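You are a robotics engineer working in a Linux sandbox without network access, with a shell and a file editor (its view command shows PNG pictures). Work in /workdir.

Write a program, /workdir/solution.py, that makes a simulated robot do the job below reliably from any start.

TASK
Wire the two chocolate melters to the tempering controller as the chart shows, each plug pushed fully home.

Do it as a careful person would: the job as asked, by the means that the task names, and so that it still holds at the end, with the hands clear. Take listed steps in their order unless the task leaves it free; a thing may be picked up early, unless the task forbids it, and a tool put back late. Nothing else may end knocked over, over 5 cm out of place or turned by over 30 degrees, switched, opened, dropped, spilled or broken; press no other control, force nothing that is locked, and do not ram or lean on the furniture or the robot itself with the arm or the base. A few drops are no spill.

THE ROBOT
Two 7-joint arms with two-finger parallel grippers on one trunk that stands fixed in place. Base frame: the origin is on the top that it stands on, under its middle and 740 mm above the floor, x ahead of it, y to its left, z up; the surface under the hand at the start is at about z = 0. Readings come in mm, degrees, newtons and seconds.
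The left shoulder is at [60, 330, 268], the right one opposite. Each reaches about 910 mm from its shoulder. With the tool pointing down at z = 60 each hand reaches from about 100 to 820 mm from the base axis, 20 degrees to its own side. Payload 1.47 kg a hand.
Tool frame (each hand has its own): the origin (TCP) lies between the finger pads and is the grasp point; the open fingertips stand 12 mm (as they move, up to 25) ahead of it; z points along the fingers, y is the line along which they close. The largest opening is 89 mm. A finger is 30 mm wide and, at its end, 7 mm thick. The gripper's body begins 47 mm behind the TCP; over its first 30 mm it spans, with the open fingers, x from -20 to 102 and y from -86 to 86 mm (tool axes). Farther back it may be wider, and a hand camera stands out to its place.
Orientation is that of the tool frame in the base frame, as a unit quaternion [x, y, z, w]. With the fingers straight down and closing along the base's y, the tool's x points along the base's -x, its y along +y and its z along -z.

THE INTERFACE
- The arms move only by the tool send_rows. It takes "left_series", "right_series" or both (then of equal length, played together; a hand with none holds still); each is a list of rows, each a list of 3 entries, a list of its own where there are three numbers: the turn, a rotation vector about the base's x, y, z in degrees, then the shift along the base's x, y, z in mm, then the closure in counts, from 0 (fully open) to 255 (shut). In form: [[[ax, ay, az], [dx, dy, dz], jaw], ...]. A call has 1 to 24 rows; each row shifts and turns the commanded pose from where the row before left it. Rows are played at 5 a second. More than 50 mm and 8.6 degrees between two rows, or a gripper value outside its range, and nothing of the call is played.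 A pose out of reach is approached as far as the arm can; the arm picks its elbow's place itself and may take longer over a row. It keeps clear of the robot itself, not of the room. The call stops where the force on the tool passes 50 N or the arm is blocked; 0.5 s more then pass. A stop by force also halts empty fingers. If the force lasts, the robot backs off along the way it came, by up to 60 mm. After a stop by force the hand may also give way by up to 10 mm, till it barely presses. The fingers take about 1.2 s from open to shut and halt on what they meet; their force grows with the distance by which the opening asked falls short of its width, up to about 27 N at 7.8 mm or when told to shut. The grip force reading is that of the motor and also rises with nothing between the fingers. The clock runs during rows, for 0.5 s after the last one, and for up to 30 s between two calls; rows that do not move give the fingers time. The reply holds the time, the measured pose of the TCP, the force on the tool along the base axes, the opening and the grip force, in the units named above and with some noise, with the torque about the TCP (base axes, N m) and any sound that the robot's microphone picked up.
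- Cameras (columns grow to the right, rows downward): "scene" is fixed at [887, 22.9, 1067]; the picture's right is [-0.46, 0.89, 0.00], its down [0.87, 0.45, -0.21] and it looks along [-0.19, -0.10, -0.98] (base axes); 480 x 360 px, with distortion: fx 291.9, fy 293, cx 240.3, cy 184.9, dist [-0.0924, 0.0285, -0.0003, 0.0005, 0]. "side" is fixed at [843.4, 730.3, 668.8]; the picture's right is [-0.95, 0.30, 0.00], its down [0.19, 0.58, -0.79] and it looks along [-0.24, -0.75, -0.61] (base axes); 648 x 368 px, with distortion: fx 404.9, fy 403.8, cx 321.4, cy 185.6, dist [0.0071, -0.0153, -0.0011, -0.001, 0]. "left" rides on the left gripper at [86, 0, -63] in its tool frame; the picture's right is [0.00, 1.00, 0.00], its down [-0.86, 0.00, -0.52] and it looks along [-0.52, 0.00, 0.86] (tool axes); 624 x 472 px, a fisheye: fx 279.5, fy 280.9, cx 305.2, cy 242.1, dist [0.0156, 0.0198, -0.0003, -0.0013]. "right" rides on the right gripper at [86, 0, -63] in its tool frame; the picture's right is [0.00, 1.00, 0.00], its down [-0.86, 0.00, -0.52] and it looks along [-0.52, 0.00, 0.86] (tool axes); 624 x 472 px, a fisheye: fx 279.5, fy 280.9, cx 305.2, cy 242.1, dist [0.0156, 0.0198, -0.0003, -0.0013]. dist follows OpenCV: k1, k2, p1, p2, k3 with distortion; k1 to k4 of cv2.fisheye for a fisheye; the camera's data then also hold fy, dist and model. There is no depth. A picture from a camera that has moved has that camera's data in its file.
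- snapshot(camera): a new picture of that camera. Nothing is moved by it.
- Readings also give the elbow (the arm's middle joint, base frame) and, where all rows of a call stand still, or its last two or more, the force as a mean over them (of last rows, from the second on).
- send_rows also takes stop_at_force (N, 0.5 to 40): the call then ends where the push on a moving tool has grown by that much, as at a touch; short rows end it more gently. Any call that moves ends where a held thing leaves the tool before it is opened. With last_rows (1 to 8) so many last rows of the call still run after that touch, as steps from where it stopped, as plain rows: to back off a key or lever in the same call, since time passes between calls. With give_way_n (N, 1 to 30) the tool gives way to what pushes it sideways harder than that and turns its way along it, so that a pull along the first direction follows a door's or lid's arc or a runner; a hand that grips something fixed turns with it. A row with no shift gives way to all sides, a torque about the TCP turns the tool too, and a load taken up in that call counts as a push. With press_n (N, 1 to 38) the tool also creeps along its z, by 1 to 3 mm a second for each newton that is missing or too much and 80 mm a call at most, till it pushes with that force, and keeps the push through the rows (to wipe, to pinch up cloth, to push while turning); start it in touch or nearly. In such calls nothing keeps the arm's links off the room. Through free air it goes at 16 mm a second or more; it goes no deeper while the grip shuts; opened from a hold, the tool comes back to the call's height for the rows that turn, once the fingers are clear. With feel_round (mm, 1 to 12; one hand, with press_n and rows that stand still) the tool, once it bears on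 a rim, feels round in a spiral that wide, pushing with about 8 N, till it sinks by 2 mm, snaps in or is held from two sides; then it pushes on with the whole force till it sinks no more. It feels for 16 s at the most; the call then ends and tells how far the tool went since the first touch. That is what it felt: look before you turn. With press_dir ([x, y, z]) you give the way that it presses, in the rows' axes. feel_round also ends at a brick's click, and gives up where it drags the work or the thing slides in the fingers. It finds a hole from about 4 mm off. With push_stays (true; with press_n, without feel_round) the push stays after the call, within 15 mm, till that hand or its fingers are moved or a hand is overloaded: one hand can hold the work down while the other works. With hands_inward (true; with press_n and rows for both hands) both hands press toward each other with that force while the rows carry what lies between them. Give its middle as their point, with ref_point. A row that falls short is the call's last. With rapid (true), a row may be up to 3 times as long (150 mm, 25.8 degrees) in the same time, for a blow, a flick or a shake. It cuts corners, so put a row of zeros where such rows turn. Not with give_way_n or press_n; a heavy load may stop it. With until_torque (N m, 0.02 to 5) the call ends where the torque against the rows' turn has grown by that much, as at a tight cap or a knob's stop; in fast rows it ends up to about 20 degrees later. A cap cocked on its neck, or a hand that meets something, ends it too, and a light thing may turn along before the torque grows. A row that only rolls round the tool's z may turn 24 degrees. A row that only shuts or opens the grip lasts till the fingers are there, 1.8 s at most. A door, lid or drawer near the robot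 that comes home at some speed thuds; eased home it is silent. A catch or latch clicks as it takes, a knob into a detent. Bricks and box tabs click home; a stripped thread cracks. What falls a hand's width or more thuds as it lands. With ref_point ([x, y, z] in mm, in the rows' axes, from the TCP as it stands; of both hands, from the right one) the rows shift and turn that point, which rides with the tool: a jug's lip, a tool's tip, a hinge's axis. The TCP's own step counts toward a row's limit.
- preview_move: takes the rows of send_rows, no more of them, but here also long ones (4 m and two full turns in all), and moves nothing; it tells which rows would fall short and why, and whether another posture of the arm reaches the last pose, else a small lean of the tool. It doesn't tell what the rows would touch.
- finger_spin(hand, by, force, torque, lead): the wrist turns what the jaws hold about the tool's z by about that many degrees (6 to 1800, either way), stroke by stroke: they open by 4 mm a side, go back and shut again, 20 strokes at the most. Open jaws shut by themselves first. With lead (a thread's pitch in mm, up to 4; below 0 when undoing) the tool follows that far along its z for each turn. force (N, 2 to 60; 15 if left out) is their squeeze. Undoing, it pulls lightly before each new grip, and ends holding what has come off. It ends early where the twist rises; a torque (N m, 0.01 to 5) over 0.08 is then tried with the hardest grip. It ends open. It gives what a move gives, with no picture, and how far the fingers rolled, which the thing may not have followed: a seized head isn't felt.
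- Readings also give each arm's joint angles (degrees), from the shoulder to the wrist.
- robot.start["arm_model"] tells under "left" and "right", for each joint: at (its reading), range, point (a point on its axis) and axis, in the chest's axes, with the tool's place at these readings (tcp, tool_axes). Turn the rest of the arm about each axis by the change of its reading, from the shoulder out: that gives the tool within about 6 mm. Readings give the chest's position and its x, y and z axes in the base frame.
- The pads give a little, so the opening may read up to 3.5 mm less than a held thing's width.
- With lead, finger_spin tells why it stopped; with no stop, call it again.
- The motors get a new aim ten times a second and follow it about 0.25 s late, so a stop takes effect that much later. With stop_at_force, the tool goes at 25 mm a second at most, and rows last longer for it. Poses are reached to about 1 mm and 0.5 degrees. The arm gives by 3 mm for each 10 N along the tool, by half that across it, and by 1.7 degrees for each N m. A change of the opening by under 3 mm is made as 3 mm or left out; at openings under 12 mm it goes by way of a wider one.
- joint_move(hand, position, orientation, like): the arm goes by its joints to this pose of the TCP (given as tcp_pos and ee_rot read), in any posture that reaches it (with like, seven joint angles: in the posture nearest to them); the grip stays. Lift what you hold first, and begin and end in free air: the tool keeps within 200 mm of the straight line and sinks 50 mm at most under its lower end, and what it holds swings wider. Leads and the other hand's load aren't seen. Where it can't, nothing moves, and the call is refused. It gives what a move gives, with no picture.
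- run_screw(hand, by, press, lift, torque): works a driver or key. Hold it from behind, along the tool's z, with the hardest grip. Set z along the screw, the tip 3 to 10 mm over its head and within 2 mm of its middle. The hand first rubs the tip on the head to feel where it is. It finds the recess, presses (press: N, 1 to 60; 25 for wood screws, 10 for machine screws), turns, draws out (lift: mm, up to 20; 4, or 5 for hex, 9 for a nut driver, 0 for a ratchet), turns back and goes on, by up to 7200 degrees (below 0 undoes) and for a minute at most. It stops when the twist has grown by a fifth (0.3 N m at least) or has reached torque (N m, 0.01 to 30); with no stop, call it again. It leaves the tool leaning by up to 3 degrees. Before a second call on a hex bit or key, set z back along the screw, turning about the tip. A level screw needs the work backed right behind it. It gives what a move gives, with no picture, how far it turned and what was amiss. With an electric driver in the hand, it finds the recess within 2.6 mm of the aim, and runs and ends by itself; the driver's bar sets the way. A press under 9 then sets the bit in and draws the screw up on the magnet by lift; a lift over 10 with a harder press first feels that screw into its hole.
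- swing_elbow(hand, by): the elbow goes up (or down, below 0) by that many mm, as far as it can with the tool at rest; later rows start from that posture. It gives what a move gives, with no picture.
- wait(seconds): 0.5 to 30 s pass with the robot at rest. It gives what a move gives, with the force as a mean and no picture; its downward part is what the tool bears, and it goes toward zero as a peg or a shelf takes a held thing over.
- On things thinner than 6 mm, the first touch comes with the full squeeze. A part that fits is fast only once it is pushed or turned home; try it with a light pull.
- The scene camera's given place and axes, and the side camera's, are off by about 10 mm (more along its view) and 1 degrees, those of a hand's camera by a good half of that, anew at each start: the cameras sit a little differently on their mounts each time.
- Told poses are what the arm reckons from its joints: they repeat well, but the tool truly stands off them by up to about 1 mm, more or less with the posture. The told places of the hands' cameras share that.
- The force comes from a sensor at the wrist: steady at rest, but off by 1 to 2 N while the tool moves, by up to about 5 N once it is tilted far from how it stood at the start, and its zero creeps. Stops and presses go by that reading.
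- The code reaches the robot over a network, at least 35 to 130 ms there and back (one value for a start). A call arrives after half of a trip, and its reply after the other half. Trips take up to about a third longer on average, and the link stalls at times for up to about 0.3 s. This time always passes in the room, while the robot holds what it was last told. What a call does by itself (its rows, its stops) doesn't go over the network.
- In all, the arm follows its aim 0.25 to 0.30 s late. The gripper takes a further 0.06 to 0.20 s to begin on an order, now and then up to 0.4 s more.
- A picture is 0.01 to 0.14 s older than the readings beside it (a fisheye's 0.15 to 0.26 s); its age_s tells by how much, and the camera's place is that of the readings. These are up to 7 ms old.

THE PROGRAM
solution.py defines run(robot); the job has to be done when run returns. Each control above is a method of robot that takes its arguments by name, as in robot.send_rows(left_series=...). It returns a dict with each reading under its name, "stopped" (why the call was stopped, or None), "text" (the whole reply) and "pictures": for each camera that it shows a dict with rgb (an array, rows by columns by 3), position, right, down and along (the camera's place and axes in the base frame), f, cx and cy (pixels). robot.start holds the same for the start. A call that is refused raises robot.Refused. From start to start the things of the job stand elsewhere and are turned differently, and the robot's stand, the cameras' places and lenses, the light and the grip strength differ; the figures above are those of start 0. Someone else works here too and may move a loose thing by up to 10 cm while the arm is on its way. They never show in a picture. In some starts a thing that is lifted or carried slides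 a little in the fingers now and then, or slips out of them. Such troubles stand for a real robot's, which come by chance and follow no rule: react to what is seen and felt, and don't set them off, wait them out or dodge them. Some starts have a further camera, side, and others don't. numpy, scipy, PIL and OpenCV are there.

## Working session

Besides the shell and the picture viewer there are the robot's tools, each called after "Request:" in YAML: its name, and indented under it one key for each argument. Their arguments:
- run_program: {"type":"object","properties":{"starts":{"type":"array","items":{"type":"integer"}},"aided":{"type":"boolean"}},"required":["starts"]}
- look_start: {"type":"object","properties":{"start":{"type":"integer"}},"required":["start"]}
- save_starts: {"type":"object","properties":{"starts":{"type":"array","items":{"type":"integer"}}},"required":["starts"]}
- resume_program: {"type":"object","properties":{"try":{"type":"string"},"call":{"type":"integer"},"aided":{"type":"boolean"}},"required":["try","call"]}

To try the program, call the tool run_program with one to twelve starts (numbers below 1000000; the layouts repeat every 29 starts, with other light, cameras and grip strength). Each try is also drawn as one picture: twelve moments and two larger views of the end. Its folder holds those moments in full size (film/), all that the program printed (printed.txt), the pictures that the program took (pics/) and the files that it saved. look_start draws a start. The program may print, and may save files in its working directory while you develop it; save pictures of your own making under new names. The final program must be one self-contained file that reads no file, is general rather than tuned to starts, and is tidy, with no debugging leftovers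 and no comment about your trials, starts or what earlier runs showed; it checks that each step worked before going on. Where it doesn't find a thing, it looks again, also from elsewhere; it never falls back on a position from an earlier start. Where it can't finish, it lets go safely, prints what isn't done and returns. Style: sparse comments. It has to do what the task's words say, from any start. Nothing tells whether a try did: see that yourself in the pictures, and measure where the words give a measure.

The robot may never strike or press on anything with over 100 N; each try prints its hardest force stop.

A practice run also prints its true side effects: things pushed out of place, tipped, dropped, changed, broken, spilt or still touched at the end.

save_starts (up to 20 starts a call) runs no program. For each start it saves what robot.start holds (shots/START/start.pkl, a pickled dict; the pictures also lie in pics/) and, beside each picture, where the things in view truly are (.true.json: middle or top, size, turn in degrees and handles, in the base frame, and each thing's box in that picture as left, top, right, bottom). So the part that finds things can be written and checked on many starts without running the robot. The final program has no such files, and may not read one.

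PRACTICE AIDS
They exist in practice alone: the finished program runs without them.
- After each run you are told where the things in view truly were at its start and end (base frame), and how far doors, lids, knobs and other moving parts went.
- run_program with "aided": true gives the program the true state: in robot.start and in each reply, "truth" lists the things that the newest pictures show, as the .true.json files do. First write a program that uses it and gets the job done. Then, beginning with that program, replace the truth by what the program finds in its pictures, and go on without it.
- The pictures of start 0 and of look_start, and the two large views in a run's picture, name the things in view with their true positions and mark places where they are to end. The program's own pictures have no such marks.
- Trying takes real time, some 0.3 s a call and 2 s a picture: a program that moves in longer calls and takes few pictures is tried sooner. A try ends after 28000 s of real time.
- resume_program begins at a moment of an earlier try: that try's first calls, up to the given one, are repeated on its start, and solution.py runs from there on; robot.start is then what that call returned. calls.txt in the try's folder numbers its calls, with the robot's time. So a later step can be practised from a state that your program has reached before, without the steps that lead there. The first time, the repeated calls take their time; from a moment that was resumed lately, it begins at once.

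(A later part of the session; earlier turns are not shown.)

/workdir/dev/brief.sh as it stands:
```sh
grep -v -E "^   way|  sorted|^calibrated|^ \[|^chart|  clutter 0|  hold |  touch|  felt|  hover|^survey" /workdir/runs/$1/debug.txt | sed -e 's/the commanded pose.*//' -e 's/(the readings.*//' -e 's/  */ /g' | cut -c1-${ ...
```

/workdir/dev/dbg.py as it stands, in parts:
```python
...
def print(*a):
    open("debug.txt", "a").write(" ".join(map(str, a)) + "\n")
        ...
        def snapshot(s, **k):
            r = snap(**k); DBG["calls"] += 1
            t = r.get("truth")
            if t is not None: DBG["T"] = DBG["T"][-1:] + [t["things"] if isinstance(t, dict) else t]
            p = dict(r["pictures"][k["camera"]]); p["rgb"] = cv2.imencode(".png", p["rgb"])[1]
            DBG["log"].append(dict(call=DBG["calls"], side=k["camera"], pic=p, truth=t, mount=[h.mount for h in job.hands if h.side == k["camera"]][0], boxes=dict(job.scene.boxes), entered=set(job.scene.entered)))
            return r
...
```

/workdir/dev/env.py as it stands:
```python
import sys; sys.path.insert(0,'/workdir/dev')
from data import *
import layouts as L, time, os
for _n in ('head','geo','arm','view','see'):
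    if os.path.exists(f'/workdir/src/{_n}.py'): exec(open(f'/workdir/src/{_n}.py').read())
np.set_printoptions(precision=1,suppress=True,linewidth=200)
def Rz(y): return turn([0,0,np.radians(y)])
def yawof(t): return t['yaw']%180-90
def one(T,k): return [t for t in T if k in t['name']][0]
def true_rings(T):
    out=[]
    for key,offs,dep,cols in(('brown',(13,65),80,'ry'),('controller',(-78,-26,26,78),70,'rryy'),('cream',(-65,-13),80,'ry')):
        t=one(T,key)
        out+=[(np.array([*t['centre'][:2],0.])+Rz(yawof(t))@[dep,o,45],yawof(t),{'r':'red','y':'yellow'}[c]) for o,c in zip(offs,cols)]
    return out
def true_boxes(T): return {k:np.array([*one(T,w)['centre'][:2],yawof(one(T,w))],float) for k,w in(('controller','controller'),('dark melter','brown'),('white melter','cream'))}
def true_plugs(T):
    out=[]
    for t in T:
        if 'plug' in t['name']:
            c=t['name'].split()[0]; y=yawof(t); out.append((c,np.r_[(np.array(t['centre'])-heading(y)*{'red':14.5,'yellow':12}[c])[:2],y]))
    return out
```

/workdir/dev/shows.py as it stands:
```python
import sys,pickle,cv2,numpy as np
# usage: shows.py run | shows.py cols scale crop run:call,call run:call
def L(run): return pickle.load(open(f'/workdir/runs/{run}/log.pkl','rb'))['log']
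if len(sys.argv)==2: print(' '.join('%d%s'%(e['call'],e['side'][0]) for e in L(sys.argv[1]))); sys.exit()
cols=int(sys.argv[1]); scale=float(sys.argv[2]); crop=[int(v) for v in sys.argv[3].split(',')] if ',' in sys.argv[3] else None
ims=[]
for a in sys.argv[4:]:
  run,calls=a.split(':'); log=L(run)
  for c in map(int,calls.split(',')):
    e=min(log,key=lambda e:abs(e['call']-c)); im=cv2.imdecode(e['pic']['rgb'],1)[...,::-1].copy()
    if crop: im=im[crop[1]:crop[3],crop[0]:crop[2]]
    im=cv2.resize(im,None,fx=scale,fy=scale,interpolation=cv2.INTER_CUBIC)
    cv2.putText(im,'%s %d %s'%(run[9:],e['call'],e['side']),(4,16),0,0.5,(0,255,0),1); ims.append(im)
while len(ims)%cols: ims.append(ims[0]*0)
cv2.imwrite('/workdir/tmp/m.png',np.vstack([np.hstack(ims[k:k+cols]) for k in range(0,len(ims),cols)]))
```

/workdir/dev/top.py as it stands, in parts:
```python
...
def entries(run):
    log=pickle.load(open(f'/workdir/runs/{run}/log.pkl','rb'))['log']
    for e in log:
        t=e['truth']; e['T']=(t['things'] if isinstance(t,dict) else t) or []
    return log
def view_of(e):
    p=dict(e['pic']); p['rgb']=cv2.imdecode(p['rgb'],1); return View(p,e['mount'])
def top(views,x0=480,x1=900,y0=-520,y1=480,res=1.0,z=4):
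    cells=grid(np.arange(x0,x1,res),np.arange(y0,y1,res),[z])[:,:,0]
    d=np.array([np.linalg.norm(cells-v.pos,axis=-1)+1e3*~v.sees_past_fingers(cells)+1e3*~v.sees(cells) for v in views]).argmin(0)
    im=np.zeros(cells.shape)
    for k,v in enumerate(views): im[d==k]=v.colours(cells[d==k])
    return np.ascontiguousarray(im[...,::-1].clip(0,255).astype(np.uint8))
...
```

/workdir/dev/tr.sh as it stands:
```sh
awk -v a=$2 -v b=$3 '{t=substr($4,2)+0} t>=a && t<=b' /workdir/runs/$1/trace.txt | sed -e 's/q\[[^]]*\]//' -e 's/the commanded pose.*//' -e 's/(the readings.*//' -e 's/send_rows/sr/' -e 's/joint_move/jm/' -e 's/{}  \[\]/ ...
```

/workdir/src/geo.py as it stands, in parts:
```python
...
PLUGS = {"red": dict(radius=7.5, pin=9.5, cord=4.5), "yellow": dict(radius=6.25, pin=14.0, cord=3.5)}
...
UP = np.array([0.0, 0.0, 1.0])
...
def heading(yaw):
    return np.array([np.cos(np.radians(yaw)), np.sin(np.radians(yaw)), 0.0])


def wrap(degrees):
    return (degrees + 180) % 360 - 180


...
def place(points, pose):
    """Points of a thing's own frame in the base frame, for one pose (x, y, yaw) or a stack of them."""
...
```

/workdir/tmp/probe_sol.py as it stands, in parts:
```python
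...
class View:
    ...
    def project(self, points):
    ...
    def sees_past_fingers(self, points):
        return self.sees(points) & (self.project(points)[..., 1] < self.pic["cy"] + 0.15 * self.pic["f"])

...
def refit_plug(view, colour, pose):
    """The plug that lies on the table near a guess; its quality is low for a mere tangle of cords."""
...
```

View /workdir/tmp/m.png

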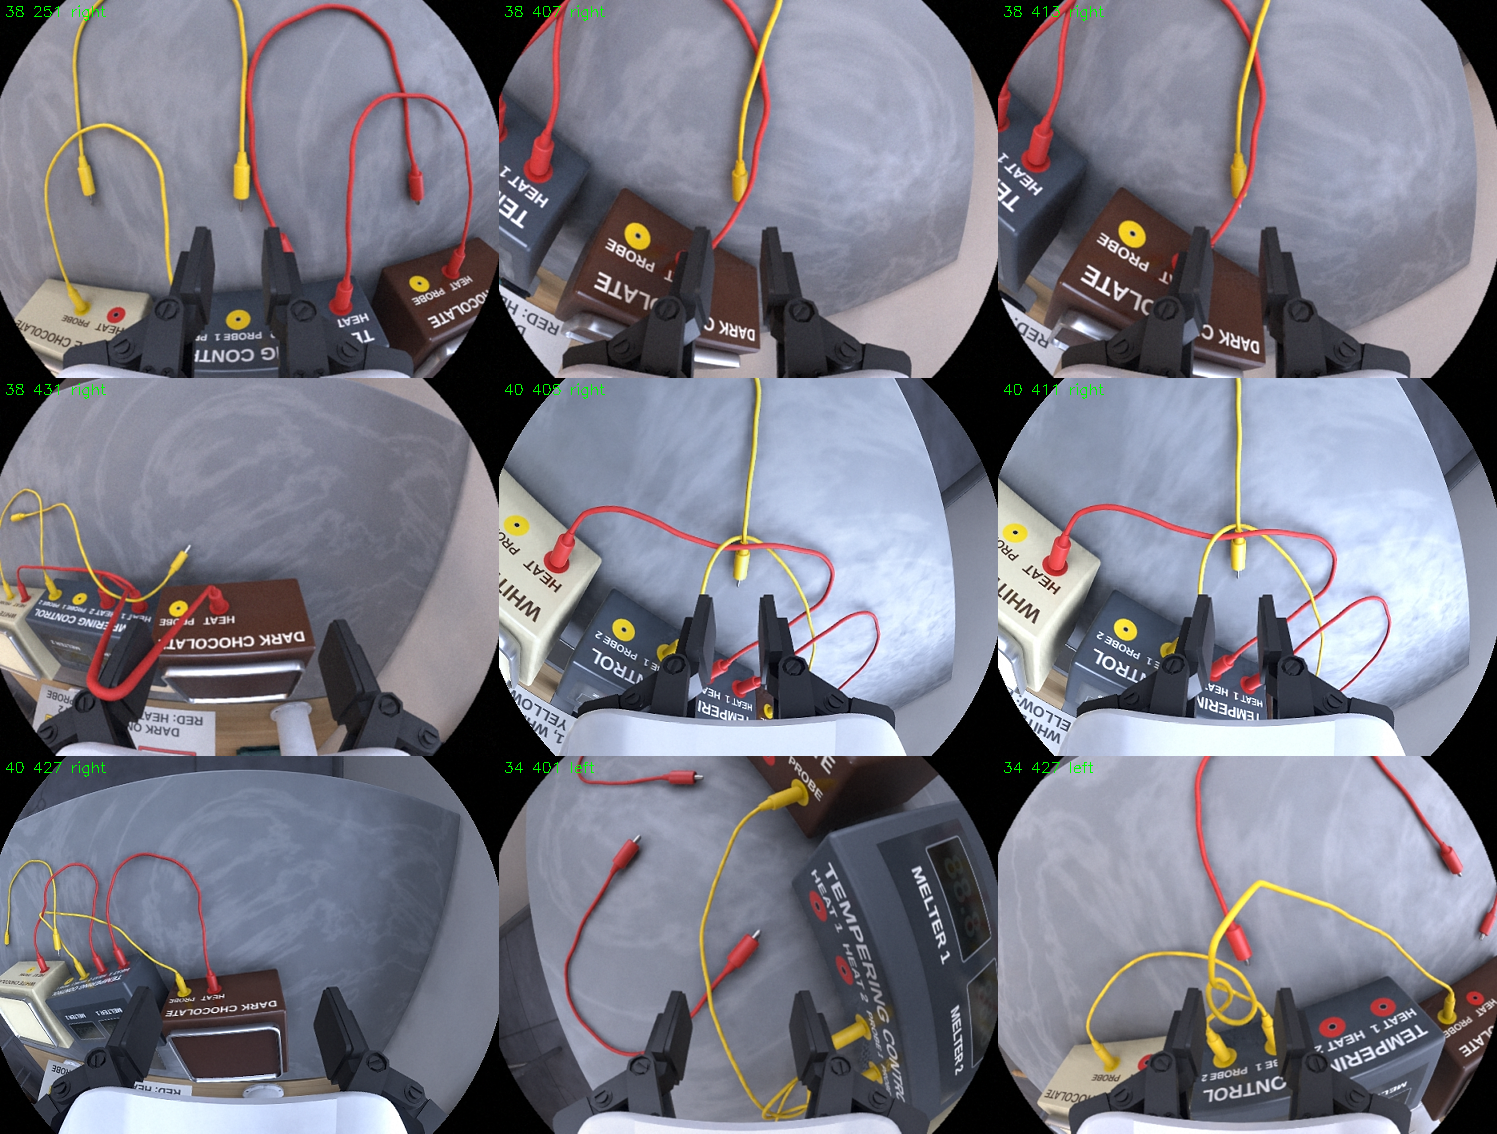

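```bash
cd /workdir; bash dev/tr.sh 015_start36 280 402; bash dev/tr.sh 015_start36 725 785
```

```text
177 jm left t292 [539 415.9 330.2] F[-0.2 -0.2 0.5] w88.4  
178 sr right t294 [634 -255.3 254.7] F[0.4 0.0 0.0] w28.1  
179 jm right t295 [580 -286.9 107.1] F[0.4 -0.3 -0.1] w28.1  
180 sr right t296 [580 -287.0 107.5] F[0.3 -0.1 -0.1] w28.1  
183 sr right t298 [572 -289.0 60.3] F[0.5 0.0 0.0] w28.1  
184 sr right t300 [567 -292.5 28.3] F[0.2 -0.2 0.0] w28.1  {'saf': 6}  []
185 sr right t302 [567 -292.6 28.5] F[0.2 -0.4 0.3] w14.8  
186 sr right t302 [567 -292.6 28.4] F[0.3 -0.3 0.2] w14.8  
187 sr right t306 [579 -286.4 107.7] F[0.4 0.0 -0.3] w14.8  {'saf': 8}  []
188 sr right t315 [577 -84.6 111.4] F[0.3 -0.5 -0.2] w14.8  {'saf': 8}  []
189 sr right t318 [554 -86.1 66.0] F[0.1 -0.1 -0.4] w14.8  {'saf': 6}  []
190 sr left t320 [539 415.0 330.0] F[-0.1 -0.3 0.0] w0.0  
191 jm left t321 [396 -48.9 184.4] F[0.0 -0.2 0.6] w0.0  
192 sr left t322 [396 -49.1 132.5] F[-0.1 0.0 0.8] w0.0  
193 sr left t324 [396 -48.3 132.7] F[0.3 -0.1 0.8] w0.0  
194 sr left t326 [396 -48.4 126.8] F[0.0 0.5 1.6] w0.0  {'saf': 4} stopped in row 8 (left hand): changed; 
195 sr left t328 [397 -49.1 127.0] F[-7.7 9.4 25.1] w0.0  {'press_n': 25}  []
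196 sr right t329 [555 -86.5 66.4] F[0.6 -0.3 -0.1] w14.8  
197 sr right t330 [555 -86.5 66.4] F[0.4 -0.2 -0.1] w14.8  
198 sr right t331 [545 -86.6 66.4] F[-0.6 -0.5 0.0] w14.8  {'saf': 3} stopped in row 5 (right hand): changed; 
199 sr right t348 [543 -87.0 64.8] F[5.4 5.2 -0.8] w14.8  {'press_n': 6 'feel_round': 7}  []
200 sr right t350 [551 -89.3 61.9] F[0.6 0.2 0.1] w14.8  
201 sr right t351 [555 -85.7 71.5] F[0.3 -0.3 -0.3] w14.8  
202 sr right t352 [556 -85.9 71.4] F[0.6 -0.3 -0.3] w14.8  
203 sr right t353 [546 -87.0 72.2] F[1.2 -0.2 -0.1] w14.8  {'saf': 3} stopped in row 6 (right hand): changed; 
204 sr right t368 [542 -86.8 66.7] F[1.4 -0.3 -0.5] w14.8  {'press_n': 6 'feel_round': 7} stopped in row 3 (right hand): it sank and bears again or is
205 sr right t368 [542 -86.8 66.7] F[0.8 -0.5 -0.6] w14.8  
206 sr right t370 [542 -86.8 66.8] F[3.1 -0.5 -1.4] w14.8  
207 sr right t371 [542 -87.0 66.9] F[5.8 1.7 -0.9] w14.8  
208 sr right t372 [542 -87.0 67.0] F[7.3 1.7 -1.1] w14.8  
209 sr right t373 [542 -87.0 67.1] F[8.6 1.6 -0.6] w14.8  
210 sr right t374 [542 -87.2 67.2] F[10.4 2.6 -1.0] w14.8  
211 sr right t376 [542 -87.2 67.5] F[12.9 2.1 0.2] w14.8  
212 sr right t377 [542 -87.2 67.5] F[13.2 2.4 -0.1] w14.8  
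213 sr right t378 [541 -87.3 67.6] F[15.4 2.5 -1.0] w14.8  
214 sr right t379 [541 -87.4 67.4] F[16.7 3.2 0.2] w14.8  
215 sr right t380 [540 -87.5 67.5] F[19.1 3.9 -1.1] w14.8  
216 sr right t381 [540 -87.4 67.8] F[20.6 3.8 -1.7] w14.8  
217 sr right t382 [540 -87.4 67.9] F[21.7 3.5 -0.6] w14.8  
218 sr right t384 [536 -87.5 67.3] F[16.4 0.9 1.9] w14.8  {}  ['heard: snap']
219 sr right t385 [536 -87.5 67.2] F[13.9 1.0 3.0] w14.8  
220 sr right t386 [532 -88.3 63.4] F[6.4 -1.8 0.8] w29.6  
221 sr right t387 [537 -86.4 107.7] F[0.7 -0.2 -0.1] w29.6  
222 sr left t389 [396 -48.3 180.4] F[0.5 -0.4 0.7] w0.0  
223 sr right t390 [536 -86.1 189.9] F[0.7 -0.2 -0.2] w29.6  
224 sr left t392 [396 -48.4 180.4] F[0.3 -0.6 0.7] w88.7  
225 sr right t394 [536 -86.1 189.6] F[0.2 -0.1 -0.1] w88.4  
226 jm left t395 [597 221.3 283.7] F[1.0 -0.3 0.6] w88.7  
227 jm left t397 [635 224.4 255.0] F[0.3 -0.6 -0.3] w88.7  
230 jm right t399 [634 -256.6 255.7] F[0.2 -0.4 0.6] w88.4  

409 sr left t725 [553 17.7 66.6] F[0.2 -0.1 0.5] w12.5  
410 sr left t727 [542 17.4 67.4] F[0.6 0.3 0.8] w12.5  {'saf': 3} stopped in row 6 (left hand): changed; 
411 sr left t745 [535 17.4 63.5] F[7.5 -4.4 3.8] w12.5  {'press_n': 6 'feel_round': 7}  []
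412 sr left t746 [535 17.5 63.5] F[7.4 -4.4 4.1] w12.5  
413 sr left t747 [535 17.5 63.5] F[7.8 -3.6 3.9] w12.5  
414 sr left t748 [535 17.5 63.6] F[9.9 -3.2 3.5] w12.5  
415 sr left t749 [535 17.7 63.7] F[11.9 -2.9 3.9] w12.5  
416 sr left t750 [535 17.7 63.7] F[13.9 -3.8 3.1] w12.5  
417 sr left t751 [534 17.7 63.8] F[15.4 -3.5 2.2] w12.5  
418 sr left t752 [534 17.8 63.8] F[17.1 -3.2 1.5] w12.5  
419 sr left t754 [534 18.0 63.8] F[17.5 -3.3 1.0] w12.5  
420 sr left t755 [533 18.0 63.8] F[19.1 -2.7 0.5] w12.5  
421 sr left t756 [533 17.7 64.0] F[20.4 -2.0 1.4] w12.5  
422 sr left t757 [533 17.7 64.1] F[22.4 -2.8 0.5] w12.5  
423 sr left t758 [533 17.7 63.9] F[23.2 -1.8 0.5] w12.5  
424 sr left t760 [533 17.7 63.9] F[24.3 -1.2 1.4] w12.5  
425 sr left t761 [531 17.9 64.0] F[24.7 -1.1 1.3] w12.5  
426 sr left t762 [530 18.3 63.8] F[25.3 -0.6 1.9] w12.5  
427 sr left t763 [530 18.5 63.9] F[27.3 -0.1 1.6] w12.5  
428 sr left t764 [527 19.1 63.9] F[24.0 1.0 3.1] w12.5  
429 sr left t765 [527 19.1 63.9] F[25.4 1.1 2.7] w12.5  
430 sr left t766 [527 19.1 63.9] F[27.8 1.2 1.9] w12.5  
431 sr left t768 [527 19.2 63.9] F[29.4 0.7 2.6] w12.5  
432 sr left t769 [524 20.6 63.8] F[26.2 3.3 5.6] w12.5  
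433 sr left t770 [523 21.3 63.7] F[26.2 3.8 4.7] w12.5  
434 sr left t771 [523 21.3 63.7] F[30.0 2.9 2.7] w12.5  
435 sr left t772 [521 22.4 63.7] F[24.6 6.2 7.3] w12.5  
436 sr left t774 [521 22.2 63.7] F[20.5 7.5 7.7] w12.5  {}  ['heard: snap']
437 sr left t775 [520 25.9 62.8] F[17.5 13.6 7.9] w28.4  
438 sr left t776 [516 16.3 99.0] F[4.3 0.7 -2.6] w29.9  
439 sr right t777 [398 -80.2 181.1] F[0.1 0.3 0.2] w0.0  
440 sr left t779 [515 15.1 190.9] F[0.2 -0.1 0.6] w29.9  
441 sr left t781 [515 15.4 190.7] F[0.3 -0.3 0.7] w88.4  
442 sr right t783 [398 -80.0 180.8] F[0.3 -0.1 0.1] w88.4  
443 jm left t785 [634 223.8 255.0] F[0.2 -0.2 0.7] w88.4  
```

```bash
cd /workdir; cat tmp/holds.py; cat tmp/exp1.py; cat dev/mkx.sh; cat runs/017_start37/debug.txt | head -50; grep -h "heard" runs/015_start*/trace.txt | sed -e 's/.*heard/heard/' | sort | uniq -c
```

```text
import sys; sys.argv=sys.argv[:1]+sys.argv[1:]
__name__='x'; exec(open('/workdir/dev/plantest.py').read())
import builtins; print=builtins.print
def holds(sc,hand,socket,opts):
    name,index=socket; box,pose=BOXES[name],sc.boxes[name]; out=[]
    for along,roll,spin,lean in opts(box):
        R=turn(heading(pose[2])*np.radians(-hand.outward*roll))@turn(heading(pose[2]+90)*np.radians(lean))@tool_down(pose[2]+spin*hand.outward)
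        p=place([-box['rim'],along,box['height']],pose)-25*R[:,2]
        Q=hand.arm.postures(p,R,hand.q)
        if len(Q):
            g=hand.room_gap(Q); Q=Q[g>7]; g=g[g>7]
            out+=[(q,gg,(along-box['sockets'][index],roll,spin,lean)) for q,gg in zip(Q,g)]
    return out
opts=lambda box: itertools.product(np.linspace(-1,1,5)*(box['width']-25),(0,20,40),(0,90,180),(0,))
for n in map(int,sys.argv[1:]):
    j,T=setup(n); sc=j.scene; line=[]
    for s in [("controller",0),("controller",3)]:
        res=[]
        for hand in j.hands:
            pl=Planner.__new__(Planner); pl.scene,pl.socket,pl.room=sc,s,sc.room
            E=[]
            for lean,roll in ((3,0),(3,18),(-8,0),(-8,20),(10,30),(3,-15),(3,-28),(10,-15),(10,0)):
                way=pl.way_in(Grip(hand,23,lean,0,roll))
                if sc.room.hand_gap(way)<2: continue
                _,e,g=hand.follow(hand.arm.postures(*way[1],hand.q),way[1:],hand.room_gap); E+=[(q,gg,(lean,roll)) for q,gg in zip(e,g)]
            if not E: continue
            H=holds(sc,hand.other,s,opts)
            if not H: continue
            G=np.minimum(np.minimum(hand.arm_gaps(np.array([e[0] for e in E]),np.array([h[0] for h in H])),[h[1] for h in H]),np.array([e[1] for e in E])[:,None])
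            if G.max()<7: continue
            a,b=np.unravel_index(G.argmax(),G.shape)
            near=np.array([abs(h[2][0])<=75 and h[2][2]!=90 for h in H])
            res.append('%s%d/%d'%(hand.side[0],G.max(),G[:,near].max() if near.any() else -9)+('%s%s'%(E[a][2],np.array(H[b][2]).astype(int)) if G.max()<125 else '')).__class__
        line.append(s[0][0]+str(s[1])+':'+','.join(res).replace(' ','_').replace('__','_'))
    print(n,' '.join(line),flush=True)
import numpy as np, cv2
from scipy.spatial.transform import Rotation as Ro
np.set_printoptions(precision=2, suppress=True, linewidth=200)
def run(robot):
    side='right'; out=np.array([1.,0,0]); S=[robot.start]
    def show(tag):
        r=S[0]; R=Ro.from_quat(r[side+'_ee_rot']); e=R.as_euler('ZYX',degrees=True)
        snap='snap' in r['text']
        print(tag, np.array(r[side+'_tcp_pos']), e.round(1), 'F',r[side+'_wrist_force'],'T',r[side+'_torque'], 'SNAP' if snap else '', (r['stopped'] or '')[:40])
        return snap
    def rows(rs,**k):
        S[0]=robot.send_rows(right_series=[[list(map(float,a)),list(map(float,b)),255] for a,b in rs],**k)
    def pic():
        robot.wait(seconds=0.5); r=robot.snapshot(camera='right'); t=r['truth']; t=t['things'] if isinstance(t,dict) else t
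        print([{k:v for k,v in x.items() if k!='box'} for x in t if x['name']=='yellow plug' and x['centre'][2]>20])
    Z=[([0,0,0],[0,0,0])]
    rows(Z*2); show('start'); pic()
    line=np.array([0,-3.3,65.0])
    for k in range(14):
        r=S[0]; F=np.array(r[side+'_wrist_force']); p=np.array(r[side+'_tcp_pos'])
        want=np.clip(1.5*(p-line),-6,6)
        d=0.4*(F-want); d[0]=-2.0
        rows([([0,0,0],d)]+Z*2)
        if show('push'): break
    pic()
cd /workdir; cat src/head.py src/arm.py src/view.py src/motion.py dev/model0.py dev/xjob.py tmp/t.py > solution.py
     53 heard: snap']cat: runs/017_start37/debug.txt: No such file or directory
```

```bash
cd /workdir; for r in 014_start0 015_start30 015_start34 015_start35 015_start36 015_start37 015_start38 015_start39 015_start40; do echo "-- $r"; grep -E "^==|touch|felt|pushed" runs/$r/debug.txt | awk '/^==/{if(s!="" && s~/touch/)print s; s=$2 $3 $4; next}{s=s " |" $0}END{if(s~/touch/)print s}' | sed -e "s/  */ /g" -e "s/[(',)]//g" -e 's/controller/c/;s/darkmelter/d/;s/whitemelter/w/' -e 's/touch/T/g;s/felt [-0-9.]* /F/g;s/pushed/P/' | cut -c1-210; done
```

```text
-- 014_start0
-- 015_start30
w0 | T 9.49 9.50 | F[ 5.8 -0.4 0.3] | P True 12.15 2.46 [12.1 2.7 3.6]
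c1192.50 | T 10.67 9.50 | F[ 6.7 -0.7 0.8] | P True 19.30 0.17 [19.3 0.3 3.8]
d1 | T 11.93 14.00 | F[ 3.6 -2.9 -0.3] | P True 13.60 -1.68 [13.6 1.1 1.6]
c2412.10 | T 12.20 14.00 | F[5.9 0.2 1.2] | P True 18.89 -0.90 [18.9 0.7 1.2]
d0 | T 9.21 9.50 | F[ 3.2 -1.2 -0.1] | P True 10.01 -0.19 [10. 3.5 2.5]
-- 015_start34
d1 | T 12.88 14.00 | F[ 5.8 -0.4 1.6] | P True 11.35 -1.95 [11.1 2.5 1.5]
c2340.40 | T 12.92 14.00 | F[ 5.8 -0.4 1.3] | P True 15.70 -0.07 [15.6 1.9 2.1]
w1 | T 12.66 14.00 | F[5.6 0.3 2.1] | P True 15.26 -0.93 [15.2 1.3 1.8]
c3596.10 | T 14.20 14.00 | F[7.7 0.5 2.2] | P True 13.20 -2.74 [13.1 1.7 1.9]
-- 015_start35
c376.00 | T 13.87 14.00 | F[ 5.5 0.1 -0.6] | P True 9.00 0.17 [ 9. 0. -0.3]
w1 | T 8.89 14.00 | P True 9.03 0.37 [ 8.9 -1.6 1.1]
d0 | T 8.65 9.50 | F[5.3 0.7 0. ] | P True 9.00 0.53 [ 9. -0.1 0.8]
d1 | T 10.99 14.00 | F[ 3.9 1.4 -0. ] | P True 17.12 -1.66 [17.1 -0.9 -0.1]
c11046.60 | T 7.34 9.50 | F[2.3 2.1 2.6] | P True 11.20 -0.56 [11.2 1.2 4.5]
c21391.40 | T 9.69 14.00 | P True 13.70 -0.21 [13.7 -1.1 1.4]
w0 | T 9.74 9.50 | F[6.4 1. 0.7] | P True 19.53 -1.06 [19.3 -3. 2.7]
-- 015_start36
c375.10 | T 10.46 14.00 | F[ 5. -0.4 1.7] | P True 21.26 -4.49 [21.2 1.8 1.7]
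w1 | T 10.04 14.00 | F[1.7 0.1 0.2] | P True 17.26 -3.08 [16.8 -4. 1.8]
c0280.30 | T 8.64 9.50 | F[ 6.4 -0.1 -1.2] | T 9.62 9.50 | F[5.6 0.1 0.7] | P True 16.42 -0.70 [16.4 0.9 1.9]
d0 | T 11.00 9.50 | F[ 3. -1.9 1. ] | P True 11.34 -0.87 [11.3 1. 1.3]
d1 | T 10.51 14.00 | F[5.3 0.1 1. ] | P True 19.61 -1.71 [19.6 0.8 1.9]
c2678.10 | T 11.98 14.00 | F[ 5.1 0.6 -3.4] | P False 24.94 -9.26 [24.6 6.2 7.3]
w0 | T 8.49 9.50 | F[ 6.4 -0.3 -0.1] | T 9.43 9.50 | F[ 5.7 -0.5 0.8] | P True 19.36 -3.14 [18.8 -4.7 2.8]
c1928.90 | T 10.95 9.50 | F[ 5.5 -2. 1.6] | P True 20.01 -0.83 [19.6 4.9 4.3]
-- 015_start37
c3127.00 | T 11.60 14.00 | F[ 7.9 -0.6 3.6] | P True 17.60 -7.60 [17.6 -0.3 2.1]
w1 | T 11.38 14.00 | F[4.4 0.4 0.6] | P True 11.37 0.05 [11.3 -1.7 0.8]
c0345.00 | T 9.24 9.50 | F[ 4.3 0. -0.1] | P True 14.70 0.04 [14.7 0.2 1.5]
d0 | T 10.43 9.50 | F[ 5. -0. 1.8] | P True 13.30 0.31 [13.3 0.6 2.6]
d1 | T 11.96 14.00 | F[6.5 0.2 0.1] | P True 14.19 -0.15 [14.1 1.6 1.6]
c2662.90 | T 12.72 14.00 | F[5.3 0.3 0.8] | P True 16.30 -1.57 [16.3 -1.3 0.8]
w0 | T 9.24 9.50 | F[ 4.2 0.6 -0.5] | P True 15.45 0.50 [15.4 -1.4 -0.1]
c1898.60 | T 10.02 9.50 | F[ 4.9 0.2 -0.9] | P True 12.00 2.12 [12. 0.2 0.9]
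-- 015_start38
c074.20 | T 7.43 9.50 | F[ 3.9 -0.4 0.3] | P True 9.18 1.40 [8.7 8.5 4.3]
d0 | T 10.27 9.50 | F[4.5 1. 0.4] | P True 10.96 1.48 [10.7 3.6 1.5]
c3253.10 | T 12.72 14.00 | F[5.8 0.6 0.5] | P True 12.30 -0.27 [12.3 0.3 1.6]
w1 | T 12.51 14.00 | F[ 4.5 0. -1. ] | P True 9.20 0.50 [ 9.2 -0.4 0.9]
w0 | T 9.20 9.50 | F[ 4.4 -5.8 2.4] | P False 30.25 -5.33 [30.3 3.1 -0.7]
c1593.00 | T 9.00 9.50 | F[ 5.2 0.5 -1. ] | P True 17.45 -0.62 [17.3 3. 2.4]
c21579.70 | T 8.09 14.00 | P True 10.65 0.99 [10.6 1. 2.1]
-- 015_start39
d1 | T 14.07 14.00 | F[4.7 0.5 0.9] | P True 14.92 -1.72 [14.9 1. 0.9]
c2219.70 | T 11.52 14.00 | F[5. 1.8 2.4] | P True 16.87 -3.56 [16.8 1.6 2.8]
w0 | T 9.88 9.50 | F[ 6.5 0.9 -0.8] | P True 17.71 0.17 [17.6 -2.2 2.3]
c1485.90 | T 7.98 9.50 | F[0.9 2.5 0.9] | P True 10.47 -0.83 [10.3 2.1 0.7]
c0579.60 | T 9.84 9.50 | F[2.3 1.6 0.2] | P True 10.16 1.63 [10.1 1.1 0.4]
d0 | T 8.50 9.50 | F[ 0.9 -0.1 0.6] | P True 11.32 -1.92 [11.3 0.9 1.2]
w1 | T 10.57 14.00 | F[3.8 0.7 0.8] | P True 11.02 -1.32 [10.8 -2.2 0.1]
c31054.90 | T 16.19 14.00 | F[ 8.4 -0.8 2.4] | P True 20.23 -2.93 [20.2 1.1 2.6]
-- 015_start40
w0 | T 9.97 9.50 | F[ 4.6 -0. -0.9] | P True 12.84 1.65 [12.8 1.3 3.4]
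c1192.50 | T 12.23 9.50 | F[7.6 0.7 0.4] | P True 14.79 2.37 [14.7 1.7 1.9]
d1 | T 11.54 14.00 | F[ 5.7 -0.6 -1. ] | P True 11.20 1.04 [11.2 0.6 2.9]
c2416.90 | T 11.27 14.00 | F[ 6.2 -0.4 0.8] | P True 20.42 -2.26 [20.4 1.1 2.3]
c0519.60 | T 11.27 9.50 | F[ 2.4 -0.6 0.5] | P True 0.87 2.40 [ 0.9 -0.3 -1.6]
d0 | T 10.86 9.50 | F[ 8.1 -0.7 -0.6] | P True 13.40 1.46 [13.4 -0.1 0.4]
w1 | T 10.43 14.00 | F[5. 0.7 1.6] | P True 16.34 -1.95 [16.3 1.4 1.7]grep: runs/014_start0/debug.txt: No such file or directory
```

```bash
cd /workdir; rm -f tmp/m.png; bash dev/brief.sh 015_start30 130 | grep -v '^ [dcw][0-3] ' | head -40; python3 dev/shows.py 3 0.8 - 015_start30:332,376,325,322 015_start35:57,60
```

```text
== ('white melter', 0) 84.70
 grip right 23 3 0 [609.5 -35.9 -11.2] None
 pushed True 12.15 2.46 [12.1 2.7 3.6]
== ('controller', 1) 192.50
 grip right 23 3 0 [ 598.5 -176.9 55.3] None
 pushed True 19.30 0.17 [19.3 0.3 3.8]
== ('dark melter', 1) 312.00
 grip right 23 10 0 [526.3 -84.2 -25.3] None
 pushed True 13.60 -1.68 [13.6 1.1 1.6]
== ('controller', 2) 412.10
 grip right 23 3 0 [597.7 46.6 -17.6] None
 pushed True 18.89 -0.90 [18.9 0.7 1.2]
 no look: joint_move was refused: it found no way there; nothing moved
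== ('controller', 0) 532.20
controller, socket 1: the red plug cannot be reached
== ('controller', 0) 568.50
controller, socket 1: the red plug cannot be reached
== ('controller', 0) 603.10
controller, socket 1: the red plug cannot be reached
== ('controller', 3) 636.90
 grip left 14 -8 0 [719.6 193.9 23.6] [572.4 77.2 -0.5]
controller, socket 4: the yellow plug is not where it was
== ('controller', 3) 658.10
 grip left 14 3 0 [720.2 193.7 23.6] [552.2 53.4 -0.5]
controller, socket 4: the yellow plug is not where it was
== ('controller', 3) 679.10
 grip left 14 3 0 [720.3 193.7 24. ] [552.2 53.4 -0.5]
controller, socket 4: the yellow plug is not where it was
== ('white melter', 1) 699.20
 grip left 23 3 0 [664.6 330.8 22.7] None
white melter, socket 2: the yellow plug is not where it was
== ('white melter', 1) 717.80
 grip left 23 3 0 [664.5 330.6 22.7] None
white melter, socket 2: the yellow plug is not where it was
== ('white melter', 1) 736.20
 grip left 23 3 0 [664.3 330.6 22.4] None
white melter, socket 2: the yellow plug is not where it was
== ('dark melter', 0) 753.70
 grip right 23 10 0 [ 529.4 -431.9 -12.9] None
 pushed True 10.01 -0.19 [10. 3.5 2.5]
```

View /workdir/tmp/m.png

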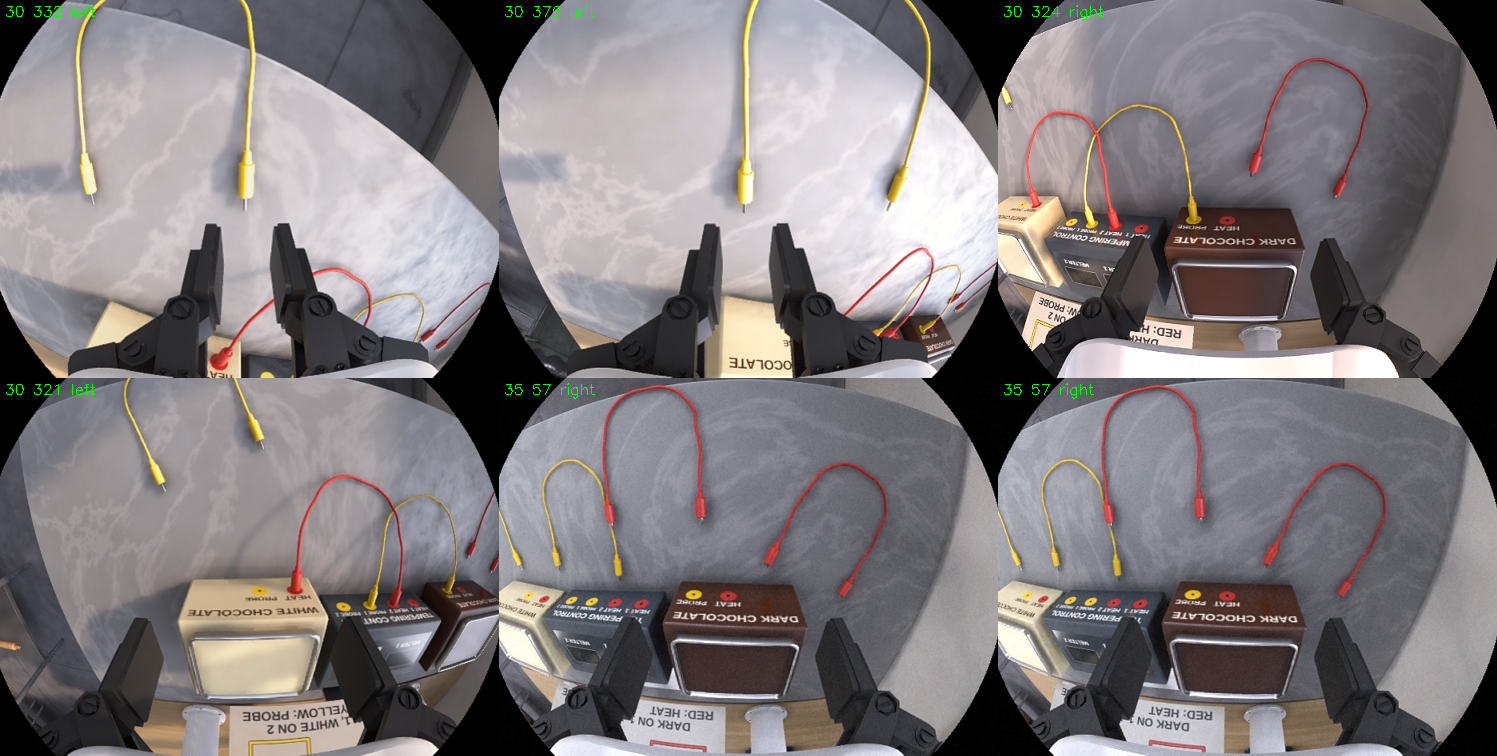

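```bash
cd /workdir; cat > tmp/glare.py <<'EOF'
__name__='x'; exec(open('/workdir/dev/top.py').read())
def lead_map(rgb,colour):
    r,g,b=np.moveaxis(np.asarray(rgb,np.float32),-1,0)
    if colour=='red': chroma,top,low=r-np.maximum(g,b)-1.5*np.maximum(g-b-15,0),r,np.minimum(g,b)
    else: chroma,top,low=np.minimum(r,g)-b-1.5*np.maximum(r-1.3*g,0),np.maximum(r,g),b
    m=np.maximum(chroma,0)/(np.minimum(top,K*(255-low))+70)
    back=cv2.blur(cv2.morphologyEx(cv2.blur(m,(3,3)),cv2.MORPH_OPEN,np.ones((41,41))),(9,9))
    return np.clip(m-back,0,CAP)
K=1.2;CAP=0.5
log=entries('015_start30')
ims=[]
for run,c in (('015_start30',332),('015_start30',321),('015_start39',432),('015_start40',405)):
    e=min(entries(run),key=lambda e:abs(e['call']-c)); v=view_of(e)
    f=lambda a,b:np.stack([0*a,np.clip(b*500,0,255),np.clip(np.maximum(a,b)*500,0,255)],-1).astype(np.uint8)
    ims.append(np.hstack([v.rgb[...,::-1].astype(np.uint8),f(v.maps['red'],v.maps['yellow']),f(lead_map(v.rgb,'red'),lead_map(v.rgb,'yellow'))]))
cv2.imwrite('/workdir/tmp/m.png',cv2.resize(np.vstack(ims),None,fx=.75,fy=.75,interpolation=cv2.INTER_AREA))
e=min(log,key=lambda e:abs(e['call']-332)); v=view_of(e)
print(v.rgb[225,296:320].astype(int).T)
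print(v.rgb[100,306:324].astype(int).T)
EOF
rm -f tmp/m.png; python3 tmp/glare.py
```

```text
[[102 120 147 167 183 199 213 225 234 242 246 246 244 245 245 243 244 244 244 245 240 215 189 186]
 [ 94 104 121 132 144 158 172 186 202 220 233 239 240 242 243 241 242 243 242 242 235 207 179 176]
 [ 90  81  68  46  33  32  36  45  61  88 118 147 172 195 210 217 221 219 217 216 214 194 174 174]]
[[146 143 140 136 140 157 195 237 252 254 245 219 189 186 191 192 193 194]
 [144 142 138 131 127 134 170 218 241 245 235 207 177 175 179 182 183 185]
 [152 150 145 131 105  74  75 116 159 187 191 177 164 172 180 183 185 186]]
```

View /workdir/tmp/m.png

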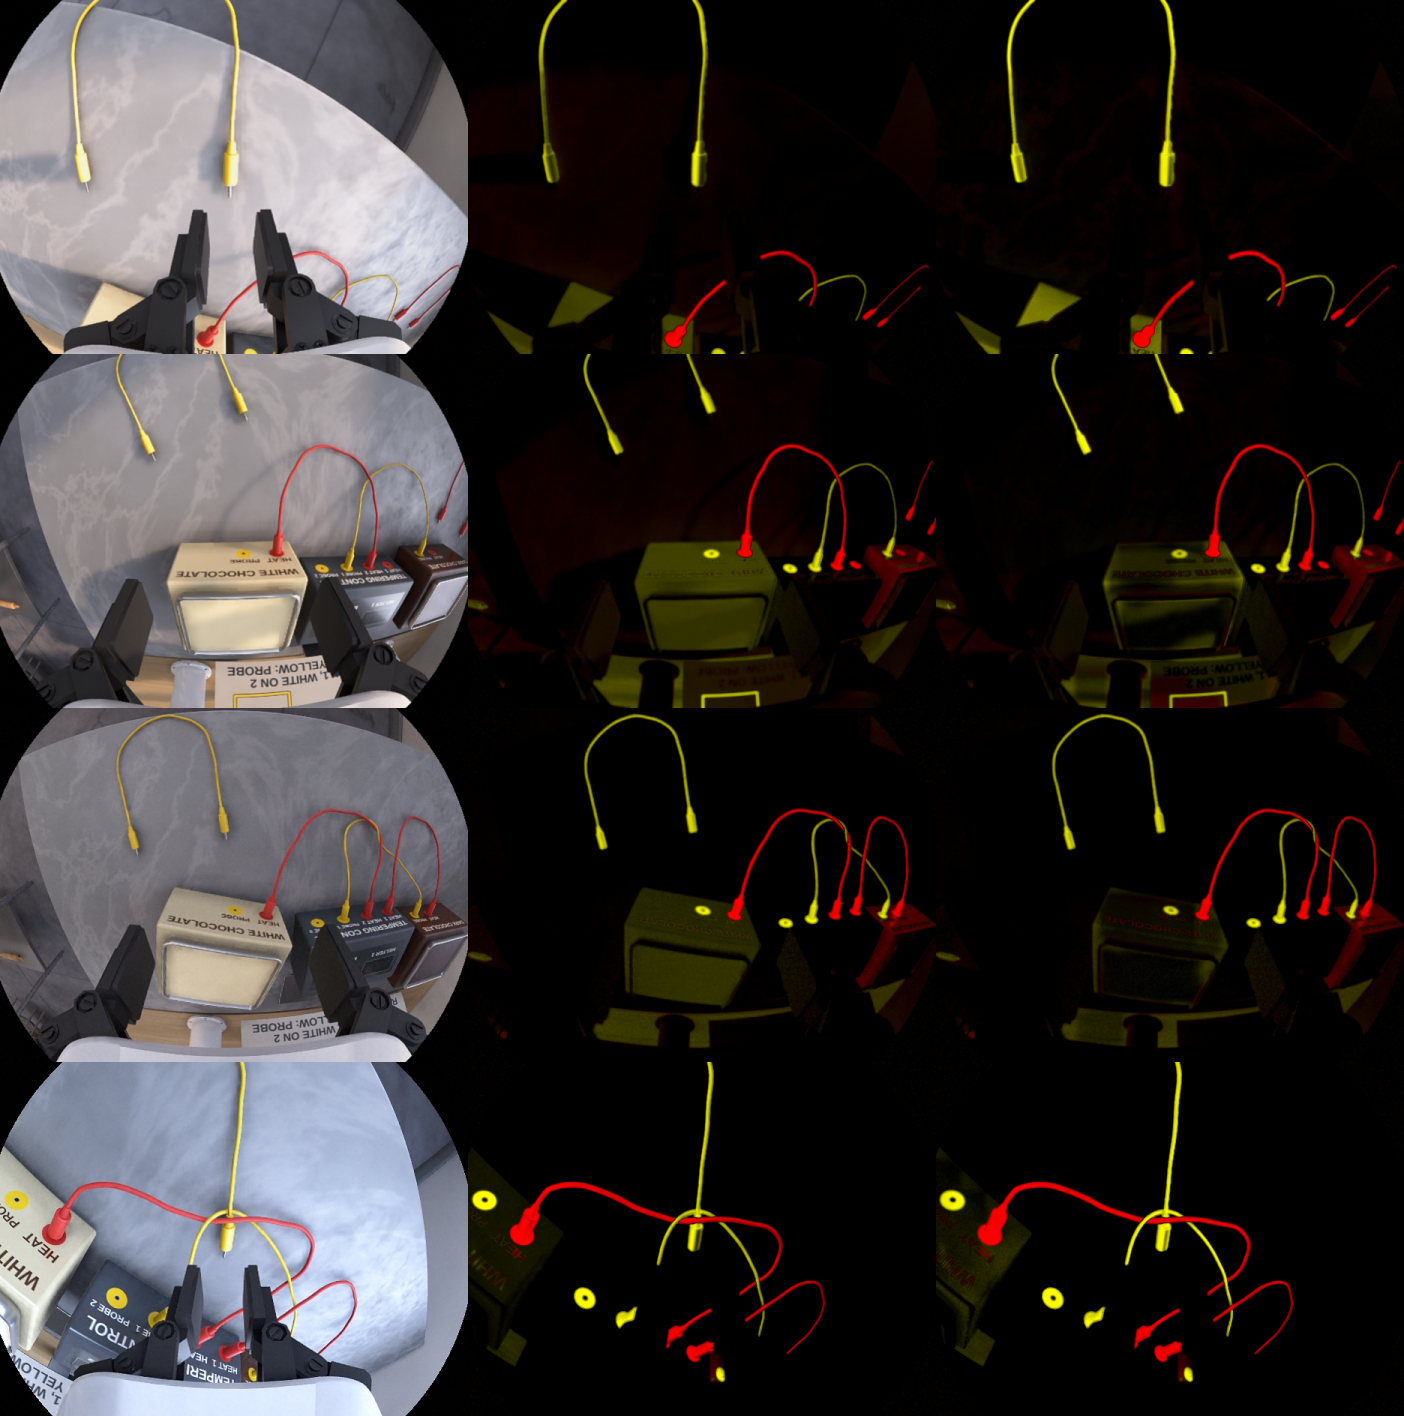

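```bash
cd /workdir; cat > tmp/glare2.py <<'EOF'
__name__='x'; exec(open('/workdir/dev/top.py').read())
def lead_map(rgb,colour,K,C,knee):
    r,g,b=np.moveaxis(np.asarray(rgb,np.float32),-1,0)
    if colour=='red': chroma,top,low=r-np.maximum(g,b)-1.5*np.maximum(g-b-15,0),r,np.minimum(g,b)
    else: chroma,top,low=np.minimum(r,g)-b-1.5*np.maximum(r-1.3*g,0),np.maximum(r,g),b
    m=np.maximum(chroma,0)/np.minimum(top+70,K*(255-low)+C)
    back=cv2.blur(cv2.morphologyEx(cv2.blur(m,(3,3)),cv2.MORPH_OPEN,np.ones((41,41))),(9,9))
    return np.clip((m-back)*0.5/knee,0,0.5)
V=[None,(1.2,70,.5),(1.2,40,.4),(1.2,40,.3),(1.5,25,.35)]
res={v:[] for v in V}
for run in ['015_start%d'%k for k in (30,34,35,36,37,38,39,40)]:
    log=[e for e in entries(run) if 50<e['call']<420]
    for e in log[::2]:
        v=view_of(e); old=v.maps
        P=[t for t in e['T'] if 'plug' in t['name'] and t['centre'][2]<9 and abs(t.get('tilt',90)-90)<4]
        for var in V:
            v.maps=old if var is None else {c:lead_map(v.rgb,c,*var) for c in PLUGS}
            for t in P:
                c=t['name'].split()[0]; cen=np.array(t['centre'],float); d=np.linalg.norm(cen-v.pos)
                if d>420 or not v.sees_past_fingers(cen[None]).all() or v.project(cen)[1]<30: continue
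                out=[]
                for y in (yawof(t),yawof(t)+180):
                    pose=np.r_[(cen-heading(y)*{'red':14.5,'yellow':12}[c])[:2],y]; p=refit_plug(v,c,pose)
                    out.append((p.quality,*place(np.r_[p.pose[:2]-pose[:2],0],[0,0,-y])[:2],wrap(p.pose[2]-y)))
                out.sort(reverse=True)
                res[var].append((int(run[9:]),e['call'],d,c=='red',*out[0],out[1][0]))
np.set_printoptions(precision=2)
for var in V:
    a=np.array(res[var])
    for nm,m in (('near',a[:,2]<230),('far',a[:,2]>=230)):
        b=a[m]; print(var,nm,len(b),'q',np.percentile(b[:,4],[2,10,25,50]),'q30',np.median(b[(b[:,0]==30)&(b[:,3]==0),4]).round(2),'err med',np.median(b[:,5:8],0),'p90',np.percentile(np.abs(b[:,5:8]-np.median(b[:,5:8],0)),90,0),'flip',np.percentile(b[:,4]-b[:,8],[5,25]))
EOF
python3 tmp/glare2.py
```

```text
None near 77 q [0.24 0.45 0.73 0.78] q30 0.26 err med [ 1.27 -0.28  0.44] p90 [3.49 4.75 1.93] flip [0.12 0.26]
None far 273 q [0.46 0.65 0.69 0.73] q30 0.66 err med [ 0.52 -0.42  0.44] p90 [1.7  1.39 1.75] flip [0.18 0.28]
(1.2, 70, 0.5) near 77 q [0.37 0.55 0.79 0.82] q30 0.5 err med [ 1.29 -0.28  0.  ] p90 [3.38 4.75 1.49] flip [0.21 0.28]
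(1.2, 70, 0.5) far 273 q [0.52 0.71 0.73 0.75] q30 0.76 err med [ 0.57 -0.35  0.44] p90 [1.68 1.33 1.75] flip [0.23 0.29]
(1.2, 40, 0.4) near 77 q [0.38 0.77 0.87 0.91] q30 0.85 err med [ 1.05 -0.17  0.  ] p90 [3.3  4.75 1.31] flip [0.23 0.34]
(1.2, 40, 0.4) far 273 q [0.6  0.8  0.83 0.86] q30 0.85 err med [ 0.4  -0.36  0.44] p90 [1.73 1.46 1.75] flip [0.24 0.34]
(1.2, 40, 0.3) near 77 q [0.36 0.82 0.89 0.93] q30 0.89 err med [ 0.91 -0.18  0.  ] p90 [3.25 4.67 1.49] flip [0.22 0.36]
(1.2, 40, 0.3) far 273 q [0.65 0.83 0.86 0.88] q30 0.87 err med [ 0.07 -0.35  0.44] p90 [1.75 1.43 2.1 ] flip [0.26 0.36]
(1.5, 25, 0.35) near 77 q [0.39 0.81 0.87 0.91] q30 0.87 err med [ 1.05 -0.17  0.  ] p90 [3.44 4.76 1.49] flip [0.23 0.34]
(1.5, 25, 0.35) far 273 q [0.62 0.82 0.85 0.87] q30 0.86 err med [ 0.3  -0.33  0.44] p90 [1.66 1.31 1.75] flip [0.25 0.35]
```

```bash
cd /workdir; cat > solution.py <<'EOF'
import numpy as np, cv2
from scipy.spatial.transform import Rotation as Ro
np.set_printoptions(precision=1, suppress=True, linewidth=200)
def run(robot):
    out=np.array([1.,0,0]); UP=np.array([0,0,1.]); S=[robot.start]; J=[255]
    F=lambda s:np.array(S[0][s+'_wrist_force'])
    def show(tag):
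        r=S[0]; snap='snap' in r['text']
        print(tag, np.array(r['right_tcp_pos']),'F',F('right'),'w',r['right_width'],'| L',np.array(r['left_tcp_pos']),F('left'), 'SNAP' if snap else '', (r['stopped'] or '')[:60])
        return snap
    Z=[0,0,0]
    def step(d,h=None,n=2):
        k=dict(right_series=[[Z,list(map(float,d)),J[0]]]+[[Z,Z,J[0]]]*n)
        if h is not None: k['left_series']=[[Z,list(map(float,h)),255]]+[[Z,Z,255]]*n
        S[0]=robot.send_rows(**k)
    def pic():
        robot.wait(seconds=0.5); r=robot.snapshot(camera='right'); t=r['truth']; t=t['things'] if isinstance(t,dict) else t
        print([{k:v for k,v in x.items() if k in('centre','tilt','yaw')} for x in t if x['name']=='yellow plug' and x['centre'][2]>20 or 'controller' in x['name']])
    step(Z); show('start'); pic()
    for k in range(3):
        step(Z,np.array([.35,.35,.2])*(F('left')-34*UP)); show('hold')
    for k in range(2):
        step(0.45*F('right')); show('unload')
    J[0]=186; step(Z,n=0); step(Z); show('open'); pic()
    step(22*out); show('back')
    J[0]=255; step(Z,n=0); step(Z); show('shut'); pic()
    for k in range(16):
        f=F('right'); d=0.35*f; d[0]=-3.0
        step(d,np.array([.35,.35,.2])*(F('left')-34*UP+0.5*f[0]*out))
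        if show('push'): break
    pic()
    for k in range(3):
        f=F('right'); step(0.45*f,np.array([.35,.35,.2])*(F('left')-34*UP)); show('unload')
    J[0]=169; step(Z,n=0); step(Z); show('open'); pic()
EOF
```

```text
(no output)
```

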